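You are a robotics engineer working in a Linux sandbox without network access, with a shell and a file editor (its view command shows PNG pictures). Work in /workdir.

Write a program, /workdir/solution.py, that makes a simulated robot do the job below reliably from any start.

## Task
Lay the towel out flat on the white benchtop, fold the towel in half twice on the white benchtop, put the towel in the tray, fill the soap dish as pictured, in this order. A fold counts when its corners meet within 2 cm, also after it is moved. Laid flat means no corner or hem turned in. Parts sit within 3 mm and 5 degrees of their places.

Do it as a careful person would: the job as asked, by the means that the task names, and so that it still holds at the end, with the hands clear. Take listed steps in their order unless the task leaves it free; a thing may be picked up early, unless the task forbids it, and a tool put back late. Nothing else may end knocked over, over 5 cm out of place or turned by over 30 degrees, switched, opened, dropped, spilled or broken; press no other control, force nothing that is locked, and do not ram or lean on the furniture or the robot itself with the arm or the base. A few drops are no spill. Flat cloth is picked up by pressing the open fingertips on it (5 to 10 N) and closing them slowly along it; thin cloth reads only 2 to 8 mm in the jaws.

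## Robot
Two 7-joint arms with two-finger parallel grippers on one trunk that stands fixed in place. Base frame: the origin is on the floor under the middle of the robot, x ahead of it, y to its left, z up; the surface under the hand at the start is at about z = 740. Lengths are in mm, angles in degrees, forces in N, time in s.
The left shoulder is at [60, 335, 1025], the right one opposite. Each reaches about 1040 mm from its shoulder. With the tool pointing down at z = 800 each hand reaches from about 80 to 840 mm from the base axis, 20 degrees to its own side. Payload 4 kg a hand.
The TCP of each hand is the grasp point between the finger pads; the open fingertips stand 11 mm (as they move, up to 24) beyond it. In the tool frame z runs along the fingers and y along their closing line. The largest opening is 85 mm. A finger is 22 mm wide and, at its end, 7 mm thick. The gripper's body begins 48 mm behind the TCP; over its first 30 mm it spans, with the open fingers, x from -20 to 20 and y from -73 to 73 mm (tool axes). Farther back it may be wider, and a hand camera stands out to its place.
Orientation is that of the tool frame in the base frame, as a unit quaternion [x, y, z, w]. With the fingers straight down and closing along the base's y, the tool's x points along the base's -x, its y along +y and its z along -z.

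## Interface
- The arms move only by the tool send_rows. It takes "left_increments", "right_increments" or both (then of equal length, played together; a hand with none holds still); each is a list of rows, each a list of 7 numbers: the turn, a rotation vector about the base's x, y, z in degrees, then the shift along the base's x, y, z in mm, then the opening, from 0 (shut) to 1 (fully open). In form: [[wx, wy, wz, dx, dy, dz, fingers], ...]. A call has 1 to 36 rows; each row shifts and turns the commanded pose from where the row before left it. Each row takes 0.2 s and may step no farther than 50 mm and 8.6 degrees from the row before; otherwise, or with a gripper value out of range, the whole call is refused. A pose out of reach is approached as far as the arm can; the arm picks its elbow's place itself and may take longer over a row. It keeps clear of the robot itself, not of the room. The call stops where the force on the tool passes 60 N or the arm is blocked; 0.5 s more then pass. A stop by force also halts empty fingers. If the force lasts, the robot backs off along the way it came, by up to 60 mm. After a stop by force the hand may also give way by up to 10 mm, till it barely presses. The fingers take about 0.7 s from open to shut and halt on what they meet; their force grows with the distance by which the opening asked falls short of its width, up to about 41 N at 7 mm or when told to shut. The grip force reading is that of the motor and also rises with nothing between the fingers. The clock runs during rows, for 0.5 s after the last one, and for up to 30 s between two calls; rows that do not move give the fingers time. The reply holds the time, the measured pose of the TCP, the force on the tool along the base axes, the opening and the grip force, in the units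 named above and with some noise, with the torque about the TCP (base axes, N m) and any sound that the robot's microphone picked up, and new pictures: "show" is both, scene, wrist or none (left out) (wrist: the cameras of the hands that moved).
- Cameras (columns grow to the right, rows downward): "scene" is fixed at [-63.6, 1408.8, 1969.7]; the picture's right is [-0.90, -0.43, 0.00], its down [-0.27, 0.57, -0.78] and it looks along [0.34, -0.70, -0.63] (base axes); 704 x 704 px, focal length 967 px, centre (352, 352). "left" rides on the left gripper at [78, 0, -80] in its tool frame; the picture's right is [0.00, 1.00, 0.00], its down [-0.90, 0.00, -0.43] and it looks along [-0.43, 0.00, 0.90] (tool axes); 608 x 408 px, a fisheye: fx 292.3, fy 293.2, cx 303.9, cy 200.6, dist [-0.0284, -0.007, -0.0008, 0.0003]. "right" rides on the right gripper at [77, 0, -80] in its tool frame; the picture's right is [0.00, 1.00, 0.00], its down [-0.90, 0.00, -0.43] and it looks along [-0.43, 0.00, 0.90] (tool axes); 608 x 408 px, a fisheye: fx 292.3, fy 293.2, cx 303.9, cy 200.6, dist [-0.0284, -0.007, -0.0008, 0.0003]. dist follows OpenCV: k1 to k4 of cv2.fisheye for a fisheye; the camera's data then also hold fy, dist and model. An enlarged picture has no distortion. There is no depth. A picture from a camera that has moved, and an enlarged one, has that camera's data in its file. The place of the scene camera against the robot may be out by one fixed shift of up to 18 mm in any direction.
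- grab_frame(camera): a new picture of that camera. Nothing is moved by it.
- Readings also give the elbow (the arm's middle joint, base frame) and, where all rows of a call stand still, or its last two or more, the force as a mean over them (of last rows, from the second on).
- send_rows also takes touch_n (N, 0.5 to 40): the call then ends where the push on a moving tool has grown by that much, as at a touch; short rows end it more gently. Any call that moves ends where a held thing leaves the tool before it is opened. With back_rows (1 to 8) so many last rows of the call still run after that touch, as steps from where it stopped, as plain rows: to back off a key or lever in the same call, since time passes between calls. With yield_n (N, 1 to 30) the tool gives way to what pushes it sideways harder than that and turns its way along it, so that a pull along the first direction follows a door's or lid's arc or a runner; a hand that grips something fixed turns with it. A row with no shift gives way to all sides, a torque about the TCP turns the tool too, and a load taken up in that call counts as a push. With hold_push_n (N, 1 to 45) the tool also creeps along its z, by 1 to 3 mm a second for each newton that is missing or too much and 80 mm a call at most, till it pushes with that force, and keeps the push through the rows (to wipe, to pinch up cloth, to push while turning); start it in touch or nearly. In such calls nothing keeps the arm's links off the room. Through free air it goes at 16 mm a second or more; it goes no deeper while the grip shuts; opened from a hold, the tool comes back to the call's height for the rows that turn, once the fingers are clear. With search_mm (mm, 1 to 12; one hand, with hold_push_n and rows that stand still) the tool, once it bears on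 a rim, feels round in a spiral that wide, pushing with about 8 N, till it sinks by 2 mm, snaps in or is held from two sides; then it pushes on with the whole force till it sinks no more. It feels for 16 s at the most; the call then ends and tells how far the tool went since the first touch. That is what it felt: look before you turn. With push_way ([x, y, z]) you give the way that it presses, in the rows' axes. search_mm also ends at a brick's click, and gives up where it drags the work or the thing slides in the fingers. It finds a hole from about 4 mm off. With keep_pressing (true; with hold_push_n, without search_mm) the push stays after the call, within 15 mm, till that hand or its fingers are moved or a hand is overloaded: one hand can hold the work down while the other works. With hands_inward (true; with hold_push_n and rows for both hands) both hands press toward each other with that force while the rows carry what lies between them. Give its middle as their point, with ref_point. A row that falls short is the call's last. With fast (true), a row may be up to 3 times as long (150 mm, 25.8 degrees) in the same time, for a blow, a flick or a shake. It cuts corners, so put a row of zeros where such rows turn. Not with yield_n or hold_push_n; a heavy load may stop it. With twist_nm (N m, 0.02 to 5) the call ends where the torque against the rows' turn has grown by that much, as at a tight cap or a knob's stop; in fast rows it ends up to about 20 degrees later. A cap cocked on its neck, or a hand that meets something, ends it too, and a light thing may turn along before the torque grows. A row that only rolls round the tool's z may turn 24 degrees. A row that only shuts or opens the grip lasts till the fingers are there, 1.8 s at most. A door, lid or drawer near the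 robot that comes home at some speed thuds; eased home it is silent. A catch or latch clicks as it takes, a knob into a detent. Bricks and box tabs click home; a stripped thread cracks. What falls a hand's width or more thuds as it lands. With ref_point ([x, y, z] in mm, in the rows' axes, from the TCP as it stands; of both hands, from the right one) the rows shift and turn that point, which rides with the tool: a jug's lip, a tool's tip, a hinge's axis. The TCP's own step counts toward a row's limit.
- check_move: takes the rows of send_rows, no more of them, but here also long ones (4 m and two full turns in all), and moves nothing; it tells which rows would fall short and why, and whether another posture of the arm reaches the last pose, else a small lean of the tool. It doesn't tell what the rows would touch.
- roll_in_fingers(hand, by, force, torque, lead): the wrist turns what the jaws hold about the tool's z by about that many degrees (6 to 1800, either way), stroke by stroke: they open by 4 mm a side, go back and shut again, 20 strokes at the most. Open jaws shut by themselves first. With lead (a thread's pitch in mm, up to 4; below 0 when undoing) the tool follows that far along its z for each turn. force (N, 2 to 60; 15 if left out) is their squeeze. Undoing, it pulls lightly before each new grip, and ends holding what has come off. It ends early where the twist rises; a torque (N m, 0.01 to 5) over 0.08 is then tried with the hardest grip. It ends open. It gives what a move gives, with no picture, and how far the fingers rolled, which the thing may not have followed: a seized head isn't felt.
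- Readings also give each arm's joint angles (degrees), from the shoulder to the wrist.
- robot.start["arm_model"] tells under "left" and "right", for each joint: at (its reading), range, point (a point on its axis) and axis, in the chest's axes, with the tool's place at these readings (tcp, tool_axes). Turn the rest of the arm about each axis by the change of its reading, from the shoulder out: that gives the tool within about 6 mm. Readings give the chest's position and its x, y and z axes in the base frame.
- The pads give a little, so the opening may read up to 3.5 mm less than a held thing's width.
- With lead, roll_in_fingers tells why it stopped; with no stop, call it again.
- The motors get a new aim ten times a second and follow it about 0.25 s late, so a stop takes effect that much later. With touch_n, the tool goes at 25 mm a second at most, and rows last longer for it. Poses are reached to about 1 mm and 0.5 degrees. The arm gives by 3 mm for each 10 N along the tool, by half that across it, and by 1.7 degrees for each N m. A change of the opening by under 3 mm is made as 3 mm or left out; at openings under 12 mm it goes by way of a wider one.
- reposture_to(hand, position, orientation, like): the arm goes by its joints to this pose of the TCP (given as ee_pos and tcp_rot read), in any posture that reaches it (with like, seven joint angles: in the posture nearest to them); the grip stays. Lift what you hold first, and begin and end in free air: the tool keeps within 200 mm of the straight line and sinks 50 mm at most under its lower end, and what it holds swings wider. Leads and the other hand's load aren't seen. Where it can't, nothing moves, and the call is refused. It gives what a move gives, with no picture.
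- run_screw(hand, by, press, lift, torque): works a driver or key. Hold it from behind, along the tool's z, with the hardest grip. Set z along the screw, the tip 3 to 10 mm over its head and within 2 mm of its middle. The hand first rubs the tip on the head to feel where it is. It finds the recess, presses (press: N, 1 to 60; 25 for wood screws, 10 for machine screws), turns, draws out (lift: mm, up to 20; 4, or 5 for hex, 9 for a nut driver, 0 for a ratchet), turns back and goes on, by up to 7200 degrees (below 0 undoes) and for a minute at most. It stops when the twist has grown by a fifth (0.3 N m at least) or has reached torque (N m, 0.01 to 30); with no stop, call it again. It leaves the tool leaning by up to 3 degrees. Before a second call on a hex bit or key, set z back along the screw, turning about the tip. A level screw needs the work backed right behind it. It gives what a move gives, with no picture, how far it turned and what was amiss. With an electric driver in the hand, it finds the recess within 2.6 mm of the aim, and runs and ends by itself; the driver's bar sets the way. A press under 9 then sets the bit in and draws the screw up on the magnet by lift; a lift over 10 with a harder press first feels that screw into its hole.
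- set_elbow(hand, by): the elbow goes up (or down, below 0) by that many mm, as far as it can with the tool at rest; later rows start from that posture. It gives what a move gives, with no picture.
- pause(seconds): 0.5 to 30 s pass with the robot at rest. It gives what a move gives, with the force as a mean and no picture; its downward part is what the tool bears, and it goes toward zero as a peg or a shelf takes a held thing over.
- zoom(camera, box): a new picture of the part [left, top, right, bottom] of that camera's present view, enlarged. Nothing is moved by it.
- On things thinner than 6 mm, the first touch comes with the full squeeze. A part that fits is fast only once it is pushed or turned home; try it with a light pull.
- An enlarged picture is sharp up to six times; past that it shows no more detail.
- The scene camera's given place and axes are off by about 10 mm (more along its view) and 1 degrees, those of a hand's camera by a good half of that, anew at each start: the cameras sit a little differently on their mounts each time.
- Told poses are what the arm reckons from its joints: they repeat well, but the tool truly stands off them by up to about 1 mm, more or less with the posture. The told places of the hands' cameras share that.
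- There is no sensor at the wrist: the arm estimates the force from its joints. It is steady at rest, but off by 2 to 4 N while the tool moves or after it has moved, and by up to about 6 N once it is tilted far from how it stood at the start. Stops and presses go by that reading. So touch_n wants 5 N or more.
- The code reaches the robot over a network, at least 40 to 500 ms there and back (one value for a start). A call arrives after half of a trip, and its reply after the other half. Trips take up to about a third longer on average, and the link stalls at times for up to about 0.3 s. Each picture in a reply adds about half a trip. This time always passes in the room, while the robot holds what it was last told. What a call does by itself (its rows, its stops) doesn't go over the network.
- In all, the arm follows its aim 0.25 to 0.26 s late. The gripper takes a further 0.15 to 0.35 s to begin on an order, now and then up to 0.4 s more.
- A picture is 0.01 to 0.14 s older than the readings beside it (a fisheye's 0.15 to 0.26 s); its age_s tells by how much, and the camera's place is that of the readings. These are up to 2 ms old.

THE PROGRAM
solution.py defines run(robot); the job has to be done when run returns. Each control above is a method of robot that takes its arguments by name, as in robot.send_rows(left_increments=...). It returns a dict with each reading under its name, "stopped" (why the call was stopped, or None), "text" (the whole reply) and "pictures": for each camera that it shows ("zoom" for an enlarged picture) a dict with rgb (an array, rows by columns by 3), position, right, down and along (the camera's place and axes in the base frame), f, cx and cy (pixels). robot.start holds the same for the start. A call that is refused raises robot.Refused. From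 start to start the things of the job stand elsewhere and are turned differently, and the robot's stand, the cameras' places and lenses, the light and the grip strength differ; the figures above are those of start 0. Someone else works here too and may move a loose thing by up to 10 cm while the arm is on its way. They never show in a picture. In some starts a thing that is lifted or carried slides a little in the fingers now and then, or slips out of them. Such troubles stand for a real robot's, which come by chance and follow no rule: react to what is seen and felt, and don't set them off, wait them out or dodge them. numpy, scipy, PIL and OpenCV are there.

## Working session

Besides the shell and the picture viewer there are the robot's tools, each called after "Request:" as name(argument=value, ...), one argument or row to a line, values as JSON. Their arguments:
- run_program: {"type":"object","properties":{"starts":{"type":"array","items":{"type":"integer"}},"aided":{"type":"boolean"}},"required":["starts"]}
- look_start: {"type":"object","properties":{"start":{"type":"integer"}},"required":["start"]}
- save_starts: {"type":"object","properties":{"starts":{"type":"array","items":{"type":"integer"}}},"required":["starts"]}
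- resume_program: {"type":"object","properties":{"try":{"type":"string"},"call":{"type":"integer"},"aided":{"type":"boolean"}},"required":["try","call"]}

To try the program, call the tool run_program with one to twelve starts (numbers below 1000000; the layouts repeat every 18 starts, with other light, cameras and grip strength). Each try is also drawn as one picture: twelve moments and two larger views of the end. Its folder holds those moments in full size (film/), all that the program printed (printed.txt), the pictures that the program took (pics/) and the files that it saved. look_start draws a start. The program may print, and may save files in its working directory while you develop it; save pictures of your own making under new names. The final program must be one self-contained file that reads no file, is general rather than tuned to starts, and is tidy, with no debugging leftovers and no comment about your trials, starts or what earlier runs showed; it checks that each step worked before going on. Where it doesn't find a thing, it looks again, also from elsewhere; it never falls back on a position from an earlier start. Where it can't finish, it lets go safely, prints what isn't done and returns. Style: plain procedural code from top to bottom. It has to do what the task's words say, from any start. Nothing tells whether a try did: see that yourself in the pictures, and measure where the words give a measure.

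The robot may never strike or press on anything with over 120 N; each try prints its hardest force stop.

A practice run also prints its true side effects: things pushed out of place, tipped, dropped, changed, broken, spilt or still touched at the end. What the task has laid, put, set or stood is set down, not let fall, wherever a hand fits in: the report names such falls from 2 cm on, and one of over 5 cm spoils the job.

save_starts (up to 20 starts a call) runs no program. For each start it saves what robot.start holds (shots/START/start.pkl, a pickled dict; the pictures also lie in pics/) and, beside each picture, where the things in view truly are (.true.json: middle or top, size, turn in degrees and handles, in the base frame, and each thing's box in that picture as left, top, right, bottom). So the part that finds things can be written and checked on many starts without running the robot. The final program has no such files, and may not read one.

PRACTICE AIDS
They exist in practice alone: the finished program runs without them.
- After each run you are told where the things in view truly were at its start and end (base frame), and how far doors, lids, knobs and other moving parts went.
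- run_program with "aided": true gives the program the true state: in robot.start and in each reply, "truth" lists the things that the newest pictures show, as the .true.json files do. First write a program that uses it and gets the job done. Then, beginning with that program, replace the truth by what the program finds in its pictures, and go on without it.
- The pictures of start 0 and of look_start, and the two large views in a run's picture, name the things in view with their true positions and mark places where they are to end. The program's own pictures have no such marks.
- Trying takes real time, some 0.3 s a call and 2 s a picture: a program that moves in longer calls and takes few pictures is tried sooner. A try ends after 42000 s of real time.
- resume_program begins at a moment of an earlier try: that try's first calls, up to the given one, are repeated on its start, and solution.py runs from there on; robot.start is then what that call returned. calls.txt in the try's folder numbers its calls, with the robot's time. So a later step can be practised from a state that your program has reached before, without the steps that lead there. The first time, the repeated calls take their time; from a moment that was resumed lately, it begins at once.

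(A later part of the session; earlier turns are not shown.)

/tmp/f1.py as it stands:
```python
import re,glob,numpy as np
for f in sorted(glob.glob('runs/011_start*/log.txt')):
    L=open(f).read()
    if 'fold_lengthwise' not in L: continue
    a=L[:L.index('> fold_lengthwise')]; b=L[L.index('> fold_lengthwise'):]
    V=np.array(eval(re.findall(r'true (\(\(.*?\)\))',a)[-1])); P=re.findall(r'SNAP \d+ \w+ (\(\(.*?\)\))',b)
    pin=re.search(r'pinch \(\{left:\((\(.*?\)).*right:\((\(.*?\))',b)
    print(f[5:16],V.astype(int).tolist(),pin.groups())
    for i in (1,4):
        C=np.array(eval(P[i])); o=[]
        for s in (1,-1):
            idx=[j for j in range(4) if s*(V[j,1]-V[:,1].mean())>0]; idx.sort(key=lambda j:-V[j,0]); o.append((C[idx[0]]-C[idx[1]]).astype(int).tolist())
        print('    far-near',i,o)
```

```bash
cd /workdir; python dev/story.py 046 | cut -c1-700
```

```text
046_start18 m !!dish is not in fingers; m m m v0(0.28) U v1(0.38) v2(0.49) S v3(0.95) S v4(1.00) 
   F1 v5[150x415 f0.95 -59,-22,z21 -5,-10,z13] U v6(0.41) v7(0.43) S v8(0.57) U v9(0.39) v10(0.41) v11(0.47) S v12(0.82) S v13(0.97) 
   F1 v14[153x415 f0.94 10,-18,z12 -2,-13,z14] slide v15[155x416 f0.92 10,-18,z12 -3,-12,z14] v16(0.51) v17(0.51) U v18(0.36) v19(0.37) v20(0.45) !!left stopped in row 5 (right han; v21(0.24) U v22(0.39) v23(0.43) S v24(0.46) U v25(0.57) v26(0.55) S v27(0.96) S v28(0.96) S v29(0.98) 
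   F1 v30[157x405 f0.92 5,-11,z10 0,-3,z10] slide v31[152x404 f0.95 3,-10,z10 -2,-4,z11] v32(0.51) v33(0.51) F2 v34[155x211 f0.94 MAX14 -2,2,z31 -3,-12,z19 -2,-4,z11] v35(0.27) slide v36[156x208 f0.94 MAX14 -2,4,z32 -3,-10,z19 -2,-3,z11] v37(0.26) TRAY v38[155x212 f0.79 MAX14 -2,4,z32 -3,-10,z19 -2,-3,z11] v39(0.26) m i i i !!soap did not go into dish; NOTSEEN i i
046_start19 m m m v0(0.29) U v1(0.34) v2(0.27) v3(0.35) v4(0.56) S v5(0.88) U v6(0.46) v7(0.28) v8(0.28) U v9(0.35) v10(0.54) S v11(0.99) 
   F1 v12[154x410 f0.93 3,-15,z12 0,-7,z10] slide v13[151x409 f0.95 4,-15,z12 -1,-7,z10] v14(0.52) v15(0.52) F2 v16[156x204 f0.96 MAX12 -12,-4,z32 -2,-9,z15 -1,-7,z8] v17(0.26) slide v18[156x205 f0.95 MAX10 -10,-3,z32 -2,-9,z15 0,-7,z8] v19(0.26) TRAY v20[156x204 f0.96 MAX10 -10,-3,z32 -2,-9,z15 0,-7,z8] v21(0.26) m i i !!loofah is not in fingers; NOTSEEN i !!loofah is not in fingers; NOTSEEN i !!loofah is not in fingers; NOTSEEN i i i
046_start20 m m m m !!lid is not in fingers; m v0(0.28) U v1(0.24) v2(0.46) v3(0.53) S v4(0.91) S v5(0.98) 
   F1 v6[153x409 f0.95 8,-10,z13 5,-4,z12] slide v7[154x410 f0.94 9,-10,z12 4,-4,z12] v8(0.51) v9(0.51) F2 v10[156x209 f0.94 MAX14 -8,-5,z29 -2,-14,z14 5,-5,z8] v11(0.26) slide v12[157x210 f0.94 MAX14 -8,-5,z29 -2,-14,z14 5,-5,z8] v13(0.27) TRAY v14[157x208 f0.95 MAX14 -8,-5,z29 -2,-14,z14 5,-5,z8] v15(0.26) i !!grid is not in fingers; NOTSEEN i i i i
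046_start21 m m m m v0(0.27) U v1(0.23) v2(0.48) v3(0.56) S v4(0.95) S v5(0.98) 
   F1 v6[154x402 f0.96 3,-6,z10 4,1,z8] slide v7[155x402 f0.95 2,-5,z11 4,1,z8] v8(0.51) v9(0.51) F2 v10[158x213 f0.91 MAX20 -10,-6,z30 -8,-17,z15 4,0,z8] v11(0.26) U v12(0.18) !!left hand does not hold towel; v13(0.19) U v14(0.16) v15(0.27) v16(0.42) v17(0.59) S v18(0.69) S v19(0.75) U v20(0.34) v21(0.67) S v22(0.97) 
   F1 v23[159x405 f0.91 2,-12,z16 -2,-9,z9] slide v24[153x404 f0.94 2,-12,z16 -2,-8,z9] v25(0.51) v26(0.51) F2 v27[156x209 f0.95 MAX19 -7,-13,z31 -5,-19,z18 -2,-9,z10] v28(0.25) slide v29[159x207 f0.94 MAX18 -7,-13,z29 -5,-18,z17 -2,-9,z10] v30(0.26) TRAY v31[162x209 f0.93 MAX18 -7,-13,z29 -5,-18,z17 -2,-9,z10] v32(0.25) m i i i i
046_start22 m m m v0(0.27) U v1(0.43) v2(0.59) S v3(0.96) 
   F1 v4[157x417 f0.87 -68,-8,z17 -41,-11,z33] U v5(0.45) v6(0.60) S v7(0.63) U v8(0.50) v9(0.49) v10(0.64) S v11(0.97) 
   F1 v12[159x407 f0.89 -61,0,z15 1,-4,z14] U v13(0.44) v14(0.36) v15(0.39) v16(0.40) S v17(0.61) U v18(0.42) v19(0.35) v20(0.38) v21(0.63) S v22(0.68) U v23(0.37) v24(0.42) S v25(0.82) U v26(0.43) v27(0.58) S v28(0.98) 
   F1 v29[159x413 f0.90 14,-12,z9 4,-6,z9] slide v30[156x412 f0.92 13,-12,z9 3,-7,z9] v31(0.51) v32(0.51) U v33(0.44) v34(0.55) S v35(0.97) 
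   F1 v36[162x407 f0.90 9,-15,z10 1,1,z9] slide v37[159x407 f0.91 8,-16,z10 2,1,z9] v38(0.50) v39(0.50) U v40(0.36) v41(0.36) v42(0.48) S v43(0.98) 
   F1 v44[155x410 f0.91 -60,-5,z15 -24,-1,z40] i i i i
046_start23 m m m !!soap is not in fingers; m v0(0.28) U v1(0.54) v2(0.44) S v3(0.97) 
   F1 v4[159x402 f0.91 -3,-17,z11 -5,0,z11] slide v5[158x401 f0.94 -3,-17,z11 -5,1,z11] v6(0.50) v7(0.50) F2 v8[163x204 f0.93 MAX10 -8,-7,z23 -8,-4,z17 -6,1,z10] v9(0.26) slide v10[162x200 f0.94 MAX9 -7,-7,z22 -8,-5,z16 -5,0,z10] v11(0.26) TRAY v12[163x204 f0.93 MAX9 -7,-7,z22 -8,-5,z16 -5,0,z10] v13(0.26) m i i i i
046_start24 m m m m v0(0.32) U v1(0.39) v2(0.50) v3(0.50) v4(0.51) U v5(0.55) v6(0.54) S v7(0.99) 
   F1 v8[159x404 f0.91 0,-15,z15 4,2,z12] slide v9[153x403 f0.94 0,-15,z15 3,3,z13] v10(0.50) v11(0.50) F2 v12[160x209 f0.93 MAX10 -6,-1,z25 -2,-2,z14 4,3,z11] v13(0.26) slide v14[159x205 f0.94 MAX8 -4,-1,z25 -1,-3,z14 4,2,z11] v15(0.26) TRAY v16[160x209 f0.94 MAX8 -4,-1,z25 -1,-3,z14 4,2,z11] v17(0.26) m i !!grid is not in fingers; NOTSEEN i i i i
046_start26 m m !!lid is not in fingers; m m m v0(0.32) U v1(0.48) v2(0.43) v3(0.44) S !!right hand does not hold towel; v4(0.31) U v5(0.29) v6(0.42) v7(0.55) S v8(0.97) 
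   F1 v9[152x422 f0.90 -59,-11,z19 -42,-11,z31] U v10(0.48) v11(0.50) v12(0.40) S v13(0.97) S v14(0.99) 
   F1 v15[151x422 f0.93 -48,-13,z32 -64,-8,z19] U v16(0.47) v17(0.28) v18(0.42) v19(0.51) S v20(0.97) S v21(0.96) S v22(1.00) 
   F1 v23[153x412 f0.93 -60,-9,z15 -54,-3,z21] U v24(0.45) v25(0.42) !!left hand does not hold towel; v26(0.46) U v27(0.46) v28(0.61) S v29(1.00) 
   F1 v30[157x410 f0.92 7,-13,z11 3,-2,z15] slide v31[152x408 f0.95 6,-14,z12 2,-3,z15] v32(0.51) v33(0.51) F2 v34[159x209 f0.93 MAX13 -11,-8,z29 0,-13,z13 2,-3,z9] v35(0.26) U v36(0.19) !!left hand does not hold towel; v37(0.20) U !!left stopped in row 13 (left han; v38(0.28) U v39(0.45) v40(0.42) v41(0.48) v42(0.59) S v43(0.94) S v44(0.98) 
   F1 v45[151x414 f0.95 -61,-12,z18 1,-4,z8] i i i i
046_start27 m m m m m v0(0.29) U v1(0.39) v2(0.36) v3(0.45) S v4(0.99) S v5(0.98) 
   F1 v6[153x405 f0.96 6,-10,z10 4,-2,z11] slide v7[156x407 f0.94 6,-11,z10 4,-2,z11] v8(0.51) v9(0.51) F2 v10[158x212 f0.92 MAX12 -5,-3,z31 -1,-12,z14 3,-2,z9] v11(0.26) slide v12[158x212 f0.93 MAX12 -4,-3,z30 0,-12,z14 4,-2,z9] v13(0.26) TRAY v14[158x210 f0.78 MAX12 -4,-3,z30 0,-12,z14 4,-2,z9] v15(0.27) m i i i i
046_start29 m !!dish is not in fingers; m m m m v0(0.28) U v1(0.43) v2(0.45) S v3(0.99) 
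   F1 v4[155x406 f0.93 1,-12,z10 2,-1,z11] slide v5[151x405 f0.96 1,-13,z10 1,-1,z11] v6(0.52) v7(0.52) F2 v8[157x208 f0.94 MAX10 -4,1,z29 -8,-7,z15 1,-1,z11] v9(0.26) slide v10[157x206 f0.95 MAX9 -4,2,z28 -7,-6,z15 1,-1,z11] v11(0.26) TRAY v12[159x207 f0.94 MAX9 -4,2,z28 -7,-6,z15 1,-1,z11] v13(0.26) m i i i !!soap did not go into dish; NOTSEEN i i
046_start33 m m !!lid is not in fingers; m m v0(0.29) U v1(0.40) v2(0.50) S v3(0.98) 
   F1 v4[153x419 f0.91 -70,-8,z15 -39,-6,z30] U v5(0.44) v6(0.60) S v7(0.63) U v8(0.39) v9(0.44) v10(0.55) S v11(0.60) U v12(0.41) v13(0.46) S v14(0.85) S v15(0.96) S v16(0.99) 
   F1 v17[160x406 f0.91 2,-10,z12 0,5,z18] slide v18[153x403 f0.94 3,-9,z12 0,5,z17] v19(0.51) v20(0.51) F2 v21[158x212 f0.93 MAX12 -6,4,z31 -3,-8,z17 1,4,z9] v22(0.26) slide v23[159x210 f0.91 MAX13 -5,5,z31 -4,-8,z15 1,4,z9] v24(0.26) TRAY v25[157x210 f0.94 MAX13 -5,5,z31 -4,-8,z15 1,4,z9] v26(0.26) v27(0.26) v28(0.21) U v29(0.20) v30(0.32) !!left hand does not hold towel; v31(0.32) U v32(0.43) !!right hand does not hold towel; v33(0.58) U v34(0.50) v35(0.57) S v36(0.89) S v37(0.99) 
   F1 v38[151x411 f0.95 -55,-16,z24 6,-6,z11] U v39(0.38) v40(0.41) S v41(0.98) 
   F1 v42[162x407 f0.90 10,-15,z9 0,-4,z13] slide v43[157x405 f0.93 9,-14,z10 0,-4,z13] v44(0.51) v45(0.51) U v46(0.44) v47(0.61) S v48(0.60) i !!grid is not in fingers; NOTSEEN i !!grid is not in fingers; NOTSEEN i i !!loofah is not in fingers; NOTSEEN i !!loofah is not in fingers; NOTSEEN i !!right stopped in row 6 (right han; NOTSEEN i !!loofah is not in fingers; NOTSEEN i !!loofah is not in fingers; NOTSEEN i !!loofah is not in fingers; NOTSEEN
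046_start35 m m m v0(0.27) U v1(0.35) v2(0.51) S v3(0.96) S v4(0.98) 
   F1 v5[152x411 f0.95 11,-16,z9 -2,-12,z8] slide v6[152x412 f0.95 11,-16,z9 -3,-12,z8] v7(0.52) v8(0.52) U v9(0.42) v10(0.41) v11(0.46) S v12(0.98) 
   F1 v13[158x405 f0.91 2,-13,z10 2,0,z9] slide v14[154x402 f0.94 2,-14,z10 2,0,z9] v15(0.50) v16(0.50) F2 v17[157x207 f0.95 MAX11 1,7,z29 0,-4,z16 2,-1,z10] v18(0.26) slide v19[155x204 f0.95 MAX11 2,8,z29 0,-3,z16 2,0,z10] v20(0.26) TRAY v21[155x206 f0.95 MAX11 2,8,z29 0,-3,z16 2,0,z10] v22(0.26) v23(0.26) v24(0.20) U v25(0.37) v26(0.41) v27(0.52) S v28(0.98) 
   F1 v29[157x403 f0.92 0,-11,z16 2,-1,z11] slide v30[151x402 f0.96 1,-10,z15 2,-1,z11] v31(0.51) v32(0.51) F2 !!left out of reach; v33[155x212 f0.94 MAX20 -12,-5,z26 2,-1,z12 -8,-19,z11] v34(0.26) U v35(0.23) v36(0.35) v37(0.53) S v38(0.52) U v39(0.43) v40(0.45) S !!left stopped in row 3 (right han; v41(0.40) U v42(0.40) v43(0.55) v44(0.58) U v45(0.49) v46(0.55) S v47(0.92) S v48(0.98) 
   F1 v49[152x408 f0.96 11,-7,z5 4,-2,z7] slide v50[152x406 f0.96 11,-6,z5 4,-3,z7] v51(0.52) v52(0.52) F2 v53[161x210 f0.90 MAX18 -13,1,z35 -5,-12,z23 5,-3,z8] v54(0.26) slide v55[163x209 f0.89 MAX18 -13,3,z35 -6,-12,z21 4,-3,z8] v56(0.27) TRAY v57[162x209 f0.90 MAX18 -13,3,z35 -6,-12,z21 4,-3,z8] v58(0.26) v59(0.26) v60(0.21) m !!dish is not in fingers; m i i i i
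```

```bash
cd /workdir && python dev/stage.py 046
```

```text
046_start18 hems near 386 far 397 F1 (x,-y) T1-B1 (-59, 21) T0-B0 ( -5, 10)
046_start18 hems near 381 far 399 F1 (x,-y) T1-B1 (  9, 18) T0-B0 ( -2, 13)
046_start18 hems near 397 far 381 F1 (x,-y) T1-B1 (  5, 11) T0-B0 ( -0,  3)
     F2 from T1-B1(  3, 10) T0-B0( -2,  4) -> B0,T1,B1 - T0 (  2, -4) ( -1,  8) (  0, -6) spread 14
         before tray (  2, -3) ( -1,  7) ( -0, -7) spread 14 Traceback (most recent call last):
  File "/workdir/dev/stage.py", line 25, in <module>
    import pickle; v=int(re.search(r'VIEW (\d+)',L[j-1]).group(1)); b=np.radians(pickle.load(open(d+'/v%02d.pkl'%v,'rb'))['tray'][1]); way=np.array([np.cos(b),np.sin(b)]); M=np.array([[-way[1],way[0]],way]); A=corners(L[j-1])
                         ^^^^^^^^^^^^^^^^^^^^^^^^^^^^^^^^^^^^^
AttributeError: 'NoneType' object has no attribute 'group'
```

```bash
cd /workdir && sed -i "s/v=int(re.search(r'VIEW (\\\\d+)',L\[j-1\]).group(1))/j=max(k for k in range(j) if 'VIEW' in L[k])+1; v=int(re.search(r'VIEW (\\\\d+)',L[j-1]).group(1))/" dev/stage.py && python dev/stage.py 046 2>&1 | tail -70; python dev/f1.py 046 | sed 's/err\[[^]]*\]\[[^]]*\]//g; s/farmoved\[[^]]*\]//g; s/046_start/s/' | cut -c1-250
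```

```text
046_start18 hems near 386 far 397 F1 (x,-y) T1-B1 (-59, 21) T0-B0 ( -5, 10)
046_start18 hems near 381 far 399 F1 (x,-y) T1-B1 (  9, 18) T0-B0 ( -2, 13)
046_start18 hems near 397 far 381 F1 (x,-y) T1-B1 (  5, 11) T0-B0 ( -0,  3)
     F2 from T1-B1(  3, 10) T0-B0( -2,  4) -> B0,T1,B1 - T0 (  2, -4) ( -1,  8) (  0, -6) spread 14
         before tray (  2, -3) ( -1,  7) ( -0, -7) spread 14  in tray (  4, -8) (  1,  0) ( -0,-11) spread 11 13.2
046_start19 hems near 398 far 389 F1 (x,-y) T1-B1 (  2, 15) T0-B0 ( -0,  7)
     F2 from T1-B1(  4, 15) T0-B0( -1,  7) -> B0,T1,B1 - T0 (  1, -7) ( -1,  2) (-11, -3) spread 13
         before tray (  0, -7) ( -2,  2) (-10, -4) spread 11  in tray ( -2,-16) (  4,-10) (  1,-14) spread 16 16.5
046_start20 hems near 387 far 397 F1 (x,-y) T1-B1 (  8, 10) T0-B0 (  5,  4)
     F2 from T1-B1(  9, 10) T0-B0(  4,  4) -> B0,T1,B1 - T0 ( -5, -5) ( -7,  9) (-13, -0) spread 14
         before tray ( -5, -5) ( -7,  9) (-13,  0) spread 14  in tray (-15,-10) ( -3, -0) ( -4, -8) spread 18 10.2
046_start21 hems near 383 far 396 F1 (x,-y) T1-B1 (  3,  6) T0-B0 (  4, -1)
     F2 from T1-B1(  2,  5) T0-B0(  4, -1) -> B0,T1,B1 - T0 ( -4,  0) (-12, 17) (-14,  6) spread 21
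046_start21 hems near 396 far 378 F1 (x,-y) T1-B1 (  2, 12) T0-B0 ( -2,  9)
     F2 from T1-B1(  2, 12) T0-B0( -2,  8) -> B0,T1,B1 - T0 (  2, -9) ( -3, 10) ( -5,  4) spread 20
         before tray (  2, -9) ( -3,  9) ( -5,  4) spread 19  in tray (  2,-16) (  3, -6) (  1, -8) spread 16 10.8
046_start22 hems near 397 far 378 F1 (x,-y) T1-B1 (-68,  6) T0-B0 (-41, 10)
046_start22 hems near 396 far 375 F1 (x,-y) T1-B1 (-61,  4) T0-B0 (  1,  4)
046_start22 hems near 391 far 382 F1 (x,-y) T1-B1 ( 13, 13) T0-B0 (  3,  6)
046_start22 hems near 396 far 385 F1 (x,-y) T1-B1 (  9, 15) T0-B0 (  1, -1)
046_start22 hems near 398 far 383 F1 (x,-y) T1-B1 (-60,  3) T0-B0 (-24,  0)
046_start23 hems near 398 far 386 F1 (x,-y) T1-B1 ( -3, 17) T0-B0 ( -5, -0)
     F2 from T1-B1( -3, 17) T0-B0( -5, -1) -> B0,T1,B1 - T0 (  6,  1) ( -2,  5) ( -2,  8) spread 11
         before tray (  5, -0) ( -3,  5) ( -2,  7) spread 10  in tray ( 11, -8) (  3, -7) (  6, -7) spread 14 15.7
046_start24 hems near 397 far 389 F1 (x,-y) T1-B1 ( -0, 15) T0-B0 (  4, -2)
     F2 from T1-B1(  0, 15) T0-B0(  3, -3) -> B0,T1,B1 - T0 ( -4,  3) ( -6,  5) (-10,  4) spread 11
         before tray ( -4,  2) ( -5,  5) ( -8,  3) spread 9  in tray (  6, -8) (  0, -1) ( -1, -7) spread 10 12.6
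046_start26 hems near 397 far 389 F1 (x,-y) T1-B1 (-60,  7) T0-B0 (-43,  8)
046_start26 hems near 391 far 399 F1 (x,-y) T1-B1 (-48, 12) T0-B0 (-64,  7)
046_start26 hems near 396 far 391 F1 (x,-y) T1-B1 (-60,  9) T0-B0 (-54,  3)
046_start26 hems near 396 far 391 F1 (x,-y) T1-B1 (  6, 13) T0-B0 (  3,  2)
     F2 from T1-B1(  6, 14) T0-B0(  2,  3) -> B0,T1,B1 - T0 ( -2, -3) ( -2, 10) (-13,  5) spread 14
046_start26 hems near 384 far 397 F1 (x,-y) T1-B1 (-61, 13) T0-B0 (  1,  4)
046_start27 hems near 385 far 395 F1 (x,-y) T1-B1 (  6, 10) T0-B0 (  4,  2)
     F2 from T1-B1(  6, 11) T0-B0(  4,  2) -> B0,T1,B1 - T0 ( -3, -2) ( -4, 10) ( -8,  1) spread 12
         before tray ( -4, -2) ( -4, 10) ( -8,  1) spread 12  in tray (-10,-17) (  2,  6) (  4, -9) spread 26 17.3
046_start29 hems near 397 far 385 F1 (x,-y) T1-B1 (  1, 12) T0-B0 (  2,  1)
     F2 from T1-B1(  1, 13) T0-B0(  1,  1) -> B0,T1,B1 - T0 ( -1, -1) ( -9,  6) ( -5, -2) spread 11
         before tray ( -1, -1) ( -8,  5) ( -5, -3) spread 9  in tray (  2,-11) ( -5, -2) ( -2, -9) spread 11 9.8
046_start33 hems near 397 far 387 F1 (x,-y) T1-B1 (-70,  8) T0-B0 (-39,  6)
046_start33 hems near 396 far 382 F1 (x,-y) T1-B1 (  2, 10) T0-B0 (  0, -5)
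     F2 from T1-B1(  3,  9) T0-B0(  0, -5) -> B0,T1,B1 - T0 ( -1,  4) ( -4, 12) ( -7, -0) spread 13
         before tray ( -1,  4) ( -5, 12) ( -6, -1) spread 13  in tray ( -5, -7) ( -2,  1) ( -2,-13) spread 15 19.5
046_start33 hems near 388 far 397 F1 (x,-y) T1-B1 (-55, 15) T0-B0 (  6,  6)
046_start33 hems near 397 far 388 F1 (x,-y) T1-B1 (  9, 15) T0-B0 ( -0,  4)
046_start35 hems near 383 far 396 F1 (x,-y) T1-B1 ( 11, 16) T0-B0 ( -2, 12)
046_start35 hems near 399 far 387 F1 (x,-y) T1-B1 (  2, 13) T0-B0 (  2, -0)
     F2 from T1-B1(  2, 14) T0-B0(  2, -0) -> B0,T1,B1 - T0 ( -2, -1) ( -2,  3) ( -1, -8) spread 11
         before tray ( -2,  0) ( -2,  3) ( -0, -8) spread 11  in tray (  0, -6) (  0, -4) (  2,-18) spread 18 19.6
046_start35 hems near 397 far 390 F1 (x,-y) T1-B1 ( -0, 11) T0-B0 (  2,  1)
     F2 from T1-B1(  1, 10) T0-B0(  2,  1) -> B0,T1,B1 - T0 ( -2, -1) (-10, 18) (-14,  4) spread 21
046_start35 hems near 388 far 398 F1 (x,-y) T1-B1 ( 11,  7) T0-B0 (  4,  2)
     F2 from T1-B1( 11,  6) T0-B0(  4,  3) -> B0,T1,B1 - T0 ( -5, -3) (-10,  9) (-18, -4) spread 18
         before tray ( -4, -3) (-10,  9) (-17, -6) spread 18  in tray ( -4, -5) ( -7,  1) (-13,-17) spread 21 20.5
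s18 hems 386 397 | L side287 z3  grip[37 -20] w4.0 land[-15 17] unroll[-17 5]  off[-59 -22] | R side293 z3  grip[33 17] w4.0 land[-1 -19] unroll[38 -20]  off[-5 -10] |
s18 hems 381 399 | L side286 z3  grip[37 -19] w4.0 land[-14 19] unroll[54 8]  off[10 -18] | R side293 z3  grip[36 18] w6.8 land[-2 -22] unroll[42 -27]  off[-2 -13] |
s18 hems 397 381 | L side292 z4  grip[36 -19] w6.4 land[-16 13] unroll[49 16]  off[ 5 -11] | R side288 z3  grip[35 19] w6.0 land[-2 -16] unroll[45 -13]  off[0 -3] |
s19 hems 398 389 | L side292 z3  grip[39 -19] w4.4 land[-2 17] unroll[47 16]  off[ 3 -15] | R side296 z3  grip[36 20] w6.5 land[-16 -13] unroll[44 -15]  off[0 -7] |
s20 hems 387 397 | L side293 z4  grip[35 -15] w5.2 land[-1 16] unroll[54 16]  off[ 8 -10] | R side285 z3  grip[34 21] w6.4 land[-16 -19] unroll[48 -17]  off[5 -4] |
s21 hems 383 396 | L side290 z3  grip[38 -21] w7.2 land[-2 18] unroll[53 21]  off[3 -6] | R side283 z6  grip[30 17] w5.5 land[-16 -11] unroll[45 -9]  off[4 1] |
s21 hems 396 378 | L side290 z4  grip[37 -16] w2.4 land[-19 4] unroll[48 15]  off[ 2 -12] | R side288 z3  grip[37 20] w5.5 land[-2 -18] unroll[42 -14]  off[-2 -9] |
s22 hems 397 378 | L side291 z3  grip[37 -17] w4.1 land[-16 15] unroll[-23 17]  off[-68 -8] | R side282 z8  grip[37 17] w4.9 land[-2 -15] unroll[ 3 -14]  off[-41 -11] |
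s22 hems 396 375 | L side285 z3  grip[36 -19] w6.1 land[0 16] unroll[-18 16]  off[-61 0] | R side296 z3  grip[36 16] w6.7 land[-18 -13] unroll[39 -15]  off[1 -4] |
s22 hems 391 382 | L side295 z3  grip[37 -16] w6.1 land[-17 10] unroll[48 22]  off[14 -12] | R side288 z3  grip[38 21] w4.3 land[-11 -17] unroll[44 -11]  off[4 -6] |
s22 hems 396 385 | L side289 z3  grip[37 -16] w4.3 land[-2 15] unroll[49 13]  off[ 9 -15] | R side291 z11  grip[32 16] w6.4 land[-15 -12] unroll[43 -10]  off[1 1] |
s22 hems 398 383 | L side286 z3  grip[37 -17] w4.3 land[-13 15] unroll[-18 18]  off[-60 -5] | R side291 z10  grip[36 18] w4.3 land[-15 -17] unroll[19 -11]  off[-24 -1] |
s23 hems 398 386 | L side293 z3  grip[38 -17] w3.6 land[-19 6] unroll[45 11]  off[-3 -17] | R side282 z3  grip[35 19] w6.8 land[-4 -16] unroll[44 -8]  off[-5 0] |
s24 hems 397 389 | L side291 z3  grip[38 -16] w3.2 land[-9 11] unroll[40 14]  off[ 0 -15] | R side290 z3  grip[39 19] w4.3 land[-1 -17] unroll[45 -9]  off[4 2] |
s26 hems 397 389 | L side293 z3  grip[41 -18] w7.2 land[-17 17] unroll[-16 21]  off[-59 -11] | R side277 z3  grip[35 21] w6.1 land[-1 -17] unroll[ 3 -15]  off[-42 -11] |
s26 hems 391 399 | L side291 z3  grip[37 -19] w6.7 land[-14 18] unroll[-2 16]  off[-48 -13] | R side284 z5  grip[34 21] w5.5 land[-15 -20] unroll[-18 -18]  off[-64 -8] |
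s26 hems 396 391 | L side291 z3  grip[38 -18] w6.1 land[-13 18] unroll[-18 20]  off[-60 -9] | R side293 z3  grip[35 18] w6.1 land[-16 -15] unroll[-15 -17]  off[-54 -3] |
s26 hems 396 391 | L side293 z3  grip[38 -18] w5.5 land[-3 17] unroll[47 20]  off[ 7 -13] | R side282 z3  grip[36 19] w4.3 land[-14 -11] unroll[47 -8]  off[3 -2] |
s26 hems 384 397 | L side294 z3  grip[40 -19] w4.3 land[-12 18] unroll[-15 14]  off[-61 -12] | R side283 z3  grip[31 16] w6.1 land[-16 -12] unroll[46 -17]  off[1 -4] |
s27 hems 385 395 | L side293 z3  grip[39 -18] w4.4 land[-14 20] unroll[51 17]  off[ 6 -10] | R side277 z3  grip[35 19] w4.4 land[-14 -18] unroll[52 -12]  off[4 -2] |
s29 hems 397 385 | L side292 z3  grip[37 -18] w6.1 land[-17 17] unroll[48 15]  off[ 1 -12] | R side287 z7  grip[34 19] w6.1 land[-1 -14] unroll[44 -10]  off[2 -1] |
s33 hems 397 387 | L side290 z3  grip[37 -15] w4.4 land[-16 15] unroll[-25 17]  off[-70 -8] | R side285 z3  grip[36 19] w4.4 land[-2 -17] unroll[ 5 -16]  off[-39 -6] |
s33 hems 396 382 | L side291 z3  grip[36 -17] w4.4 land[0 16] unroll[46 15]  off[ 2 -10] | R side290 z6  grip[34 20] w6.5 land[-8 -13] unroll[43 -8]  off[0 5] |
s33 hems 388 397 | L side290 z3  grip[38 -19] w4.4 land[-14 18] unroll[-15 10]  off[-55 -16] | R side293 z3  grip[36 16] w6.1 land[-2 -19] unroll[45 -17]  off[6 -6] |
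s33 hems 397 388 | L side289 z3  grip[39 -15] w4.4 land[-14 13] unroll[50 12]  off[10 -15] | R side282 z3  grip[35 19] w4.1 land[-15 -14] unroll[43 -12]  off[0 -4] |
s35 hems 383 396 | L side281 z4  grip[36 -19] w5.0 land[-15 16] unroll[58 14]  off[11 -16] | R side292 z3  grip[36 19] w5.0 land[-8 -21] unroll[46 -23]  off[-2 -12] |
s35 hems 399 387 | L side291 z4  grip[36 -22] w3.6 land[-14 18] unroll[47 13]  off[ 2 -13] | R side291 z3  grip[37 19] w4.3 land[-2 -17] unroll[44 -12]  off[2 0] |
s35 hems 397 390 | L side286 z3  grip[37 -21] w4.3 land[-15 18] unroll[46 15]  off[ 0 -11] | R side289 z3  grip[37 18] w4.3 land[-1 -16] unroll[46 -11]  off[2 -1] |
s35 hems 388 398 | L side278 z4  grip[35 -25] w5.9 land[-14 22] unroll[58 19]  off[11 -7] | R side288 z4  grip[37 17] w4.3 land[-14 -16] unroll[50 -13]  off[4 -2] |
```

```bash
cd /workdir && grep -h "SNAP" runs/046_start22/log.txt runs/046_start26/log.txt runs/046_start29/log.txt runs/046_start24/log.txt| cut -c1-200; python - <<'E'
import cv2,numpy as np
fs=['22/s00','22/s01','22/s02','22/s03','26/s00','26/s01','29/s00','24/s00']
ims=[cv2.imread('runs/046_start%s.jpg'%f) for f in fs]
cv2.imwrite('view/m.png',np.vstack([np.hstack(ims[i:i+4]) for i in (0,4)]))
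E
```

```text
 226.3 #91 SNAP 0 landed ((587,125,743),(595,-255,743),(550,-267,756),(526,115,754)) 0.49 L(542,100.0,17.9) w4.1 F(1,0,1) R(552,-252,17.7) w4.9 F(-1,0,0) (6.8,52.2,-33.1,86.6,33.7,51.1,38.1) (10.6,43.
 492.5 #183 SNAP 1 landed ((591,-252,744),(614,125,745),(570,125,754),(534,-254,754)) 0.49 L(570,109,17.7) w4.1 F(1,0,2) R(552,-241,18.1) w6.1 F(0,-1,0) (6.0,54.3,-32.4,81.0,32.4,53.9,47.3) (-19.3,57.
1078.0 #381 SNAP 2 landed ((569,-286,752),(534,91.0,754),(585,115,743),(620,-274,747)) 0.48 L(551,80.7,18.4) w6.1 F(1,0,2) R(580,-269,16.7) w4.1 F(-2,-1,0) (7.3,55.1,-36.7,81.9,36.5,55.4,32.8) (-26.2,
1241.3 #443 SNAP 3 landed ((541,114,753),(535,-264,756),(593,-262,743),(584,127,743)) 0.50 L(543,99.2,18.0) w4.1 F(2,0,3) R(550,-252,17.9) w5.5 F(-1,-2,1) (6.4,52.6,-34.3,86.4,35.1,51.7,37.2) (-22.1,5
1422.8 #511 SNAP 4 landed ((530,118,752),(537,-266,753),(596,-259,743),(585,126,745)) 0.50 L(543,103,18.2) w4.3 F(2,-1,2) R(552,-249,17.9) w4.3 F(-1,-1,0) (6.4,52.6,-33.9,86.1,34.6,52.0,37.8) (-21.9,5
 462.6 #172 SNAP 0 landed ((695,126,746),(719,-262,743),(674,-274,757),(635,111,754)) 0.50 L(652,94.0,18.5) w4.1 F(0,0,0) R(675,-257,17.8) w6.1 F(-1,0,1) (7.5,63.9,-36.0,58.9,35.1,66.5,46.4) (-13.5,66
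 654.7 #241 SNAP 1 landed ((627,-276,753),(623,121,753),(683,132,743),(689,-266,744)) 0.51 L(637,103,17.6) w4.1 F(0,-2,0) R(642,-256,18.3) w5.5 F(0,0,1) (7.8,61.1,-31.5,63.5,30.7,63.2,51.0) (-16.5,64.
 917.2 #337 SNAP 2 landed ((694,-256,743),(691,137,745),(636,126,753),(638,-258,754)) 0.50 L(649,108,18.1) w5.5 F(-1,-1,0) R(654,-243,17.8) w5.5 F(-1,-1,0) (11.3,60.0,-21.6,61.5,21.2,61.9,57.4) (-14.0
1174.2 #423 SNAP 3 landed ((700,-253,750),(682,139,748),(639,124,754),(642,-259,752)) 0.50 L(642,107,17.6) w5.5 F(0,0,1) R(656,-248,18.3) w4.1 F(0,0,0) (7.1,61.6,-32.6,63.0,32.0,63.7,48.7) (-12.1,63.1
1236.2 #449 SNAP 4 landed ((541,-217,744),(534,-188,766),(537,-195,791),(543,-220,753)) 0.24 L(422,-186,24.0) w6.1 F(0,2,2) R(519,-190,20.5) w6.7 F(0,0,2) (81.9,54.2,24.7,83.2,10.8,35.2,-76.8) (-5.4,4
1567.6 #571 SNAP 5 landed ((624,112,752),(612,-276,753),(674,-276,743),(682,120,743)) 0.51 L(636,94.0,17.9) w4.3 F(0,0,1) R(628,-264,17.4) w6.1 F(0,0,1) (10.6,60.4,-27.0,62.8,26.5,62.7,54.6) (-17.8,63
 273.9 #109 SNAP 0 landed ((635,150,743),(642,-238,743),(599,-243,757),(571,140,754)) 0.51 L(588,123,17.3) w5.7 F(0,-1,1) R(600,-229,17.8) w5.7 F(-1,0,0) (2.50,56.8,-37.3,78.3,37.4,57.3,41.2) (-2.10,5
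 336.7 #135 SNAP 1 landed ((538,-193,762),(540,-231,744),(541,-232,752),(533,-200,792)) 0.25 L(418,-191,23.6) w7.6 F(2,0,3) R(518,-195,20.2) w6.8 F(-1,0,0) (74.8,52.8,11.0,82.4,28.6,38.2,-90.8) (6.6,4
 396.6 #160 SNAP 2 up ((494,84.0,877),(482,32.0,833),(485,33.0,843),(481,35.0,849)) 0.17 L(435,67.3,82.2) w13.3 F(1,0,-1) R(330,-580,340) w85.1 F(0,-1,1) (21.9,35.7,-19.9,99.6,15.8,48.0,130) (-6.0,8.7
 401.6 #136 SNAP 0 landed ((654,-287,757),(636,93.0,752),(685,111,743),(696,-281,746)) 0.50 L(645,82.1,17.5) w2.9 F(0,-1,0) R(655,-270,17.8) w4.3 F(0,0,0) (10.9,62.3,-29.4,59.3,28.7,64.6,50.5) (-2.80,
 473.2 #162 SNAP 1 landed ((552,-251,754),(551,-224,786),(551,-216,762),(549,-254,745)) 0.25 L(431,-214,24.0) w5.0 F(4,0,4) R(531,-217,21.7) w6.8 F(-2,1,0) (75.3,56.0,16.8,73.5,13.1,42.7,-76.1) (6.0,4
 541.1 #187 SNAP 2 up ((544,-3.0,843),(538,-5.0,847),(542,44.0,877),(532,-13.0,836)) 0.17 L(487,22.4,82.1) w13.7 F(1,0,0) R(331,-580,340) w85.3 F(-1,0,0) (46.1,41.6,17.2,85.6,-13.1,55.5,-28.1) (-6.7,8
```

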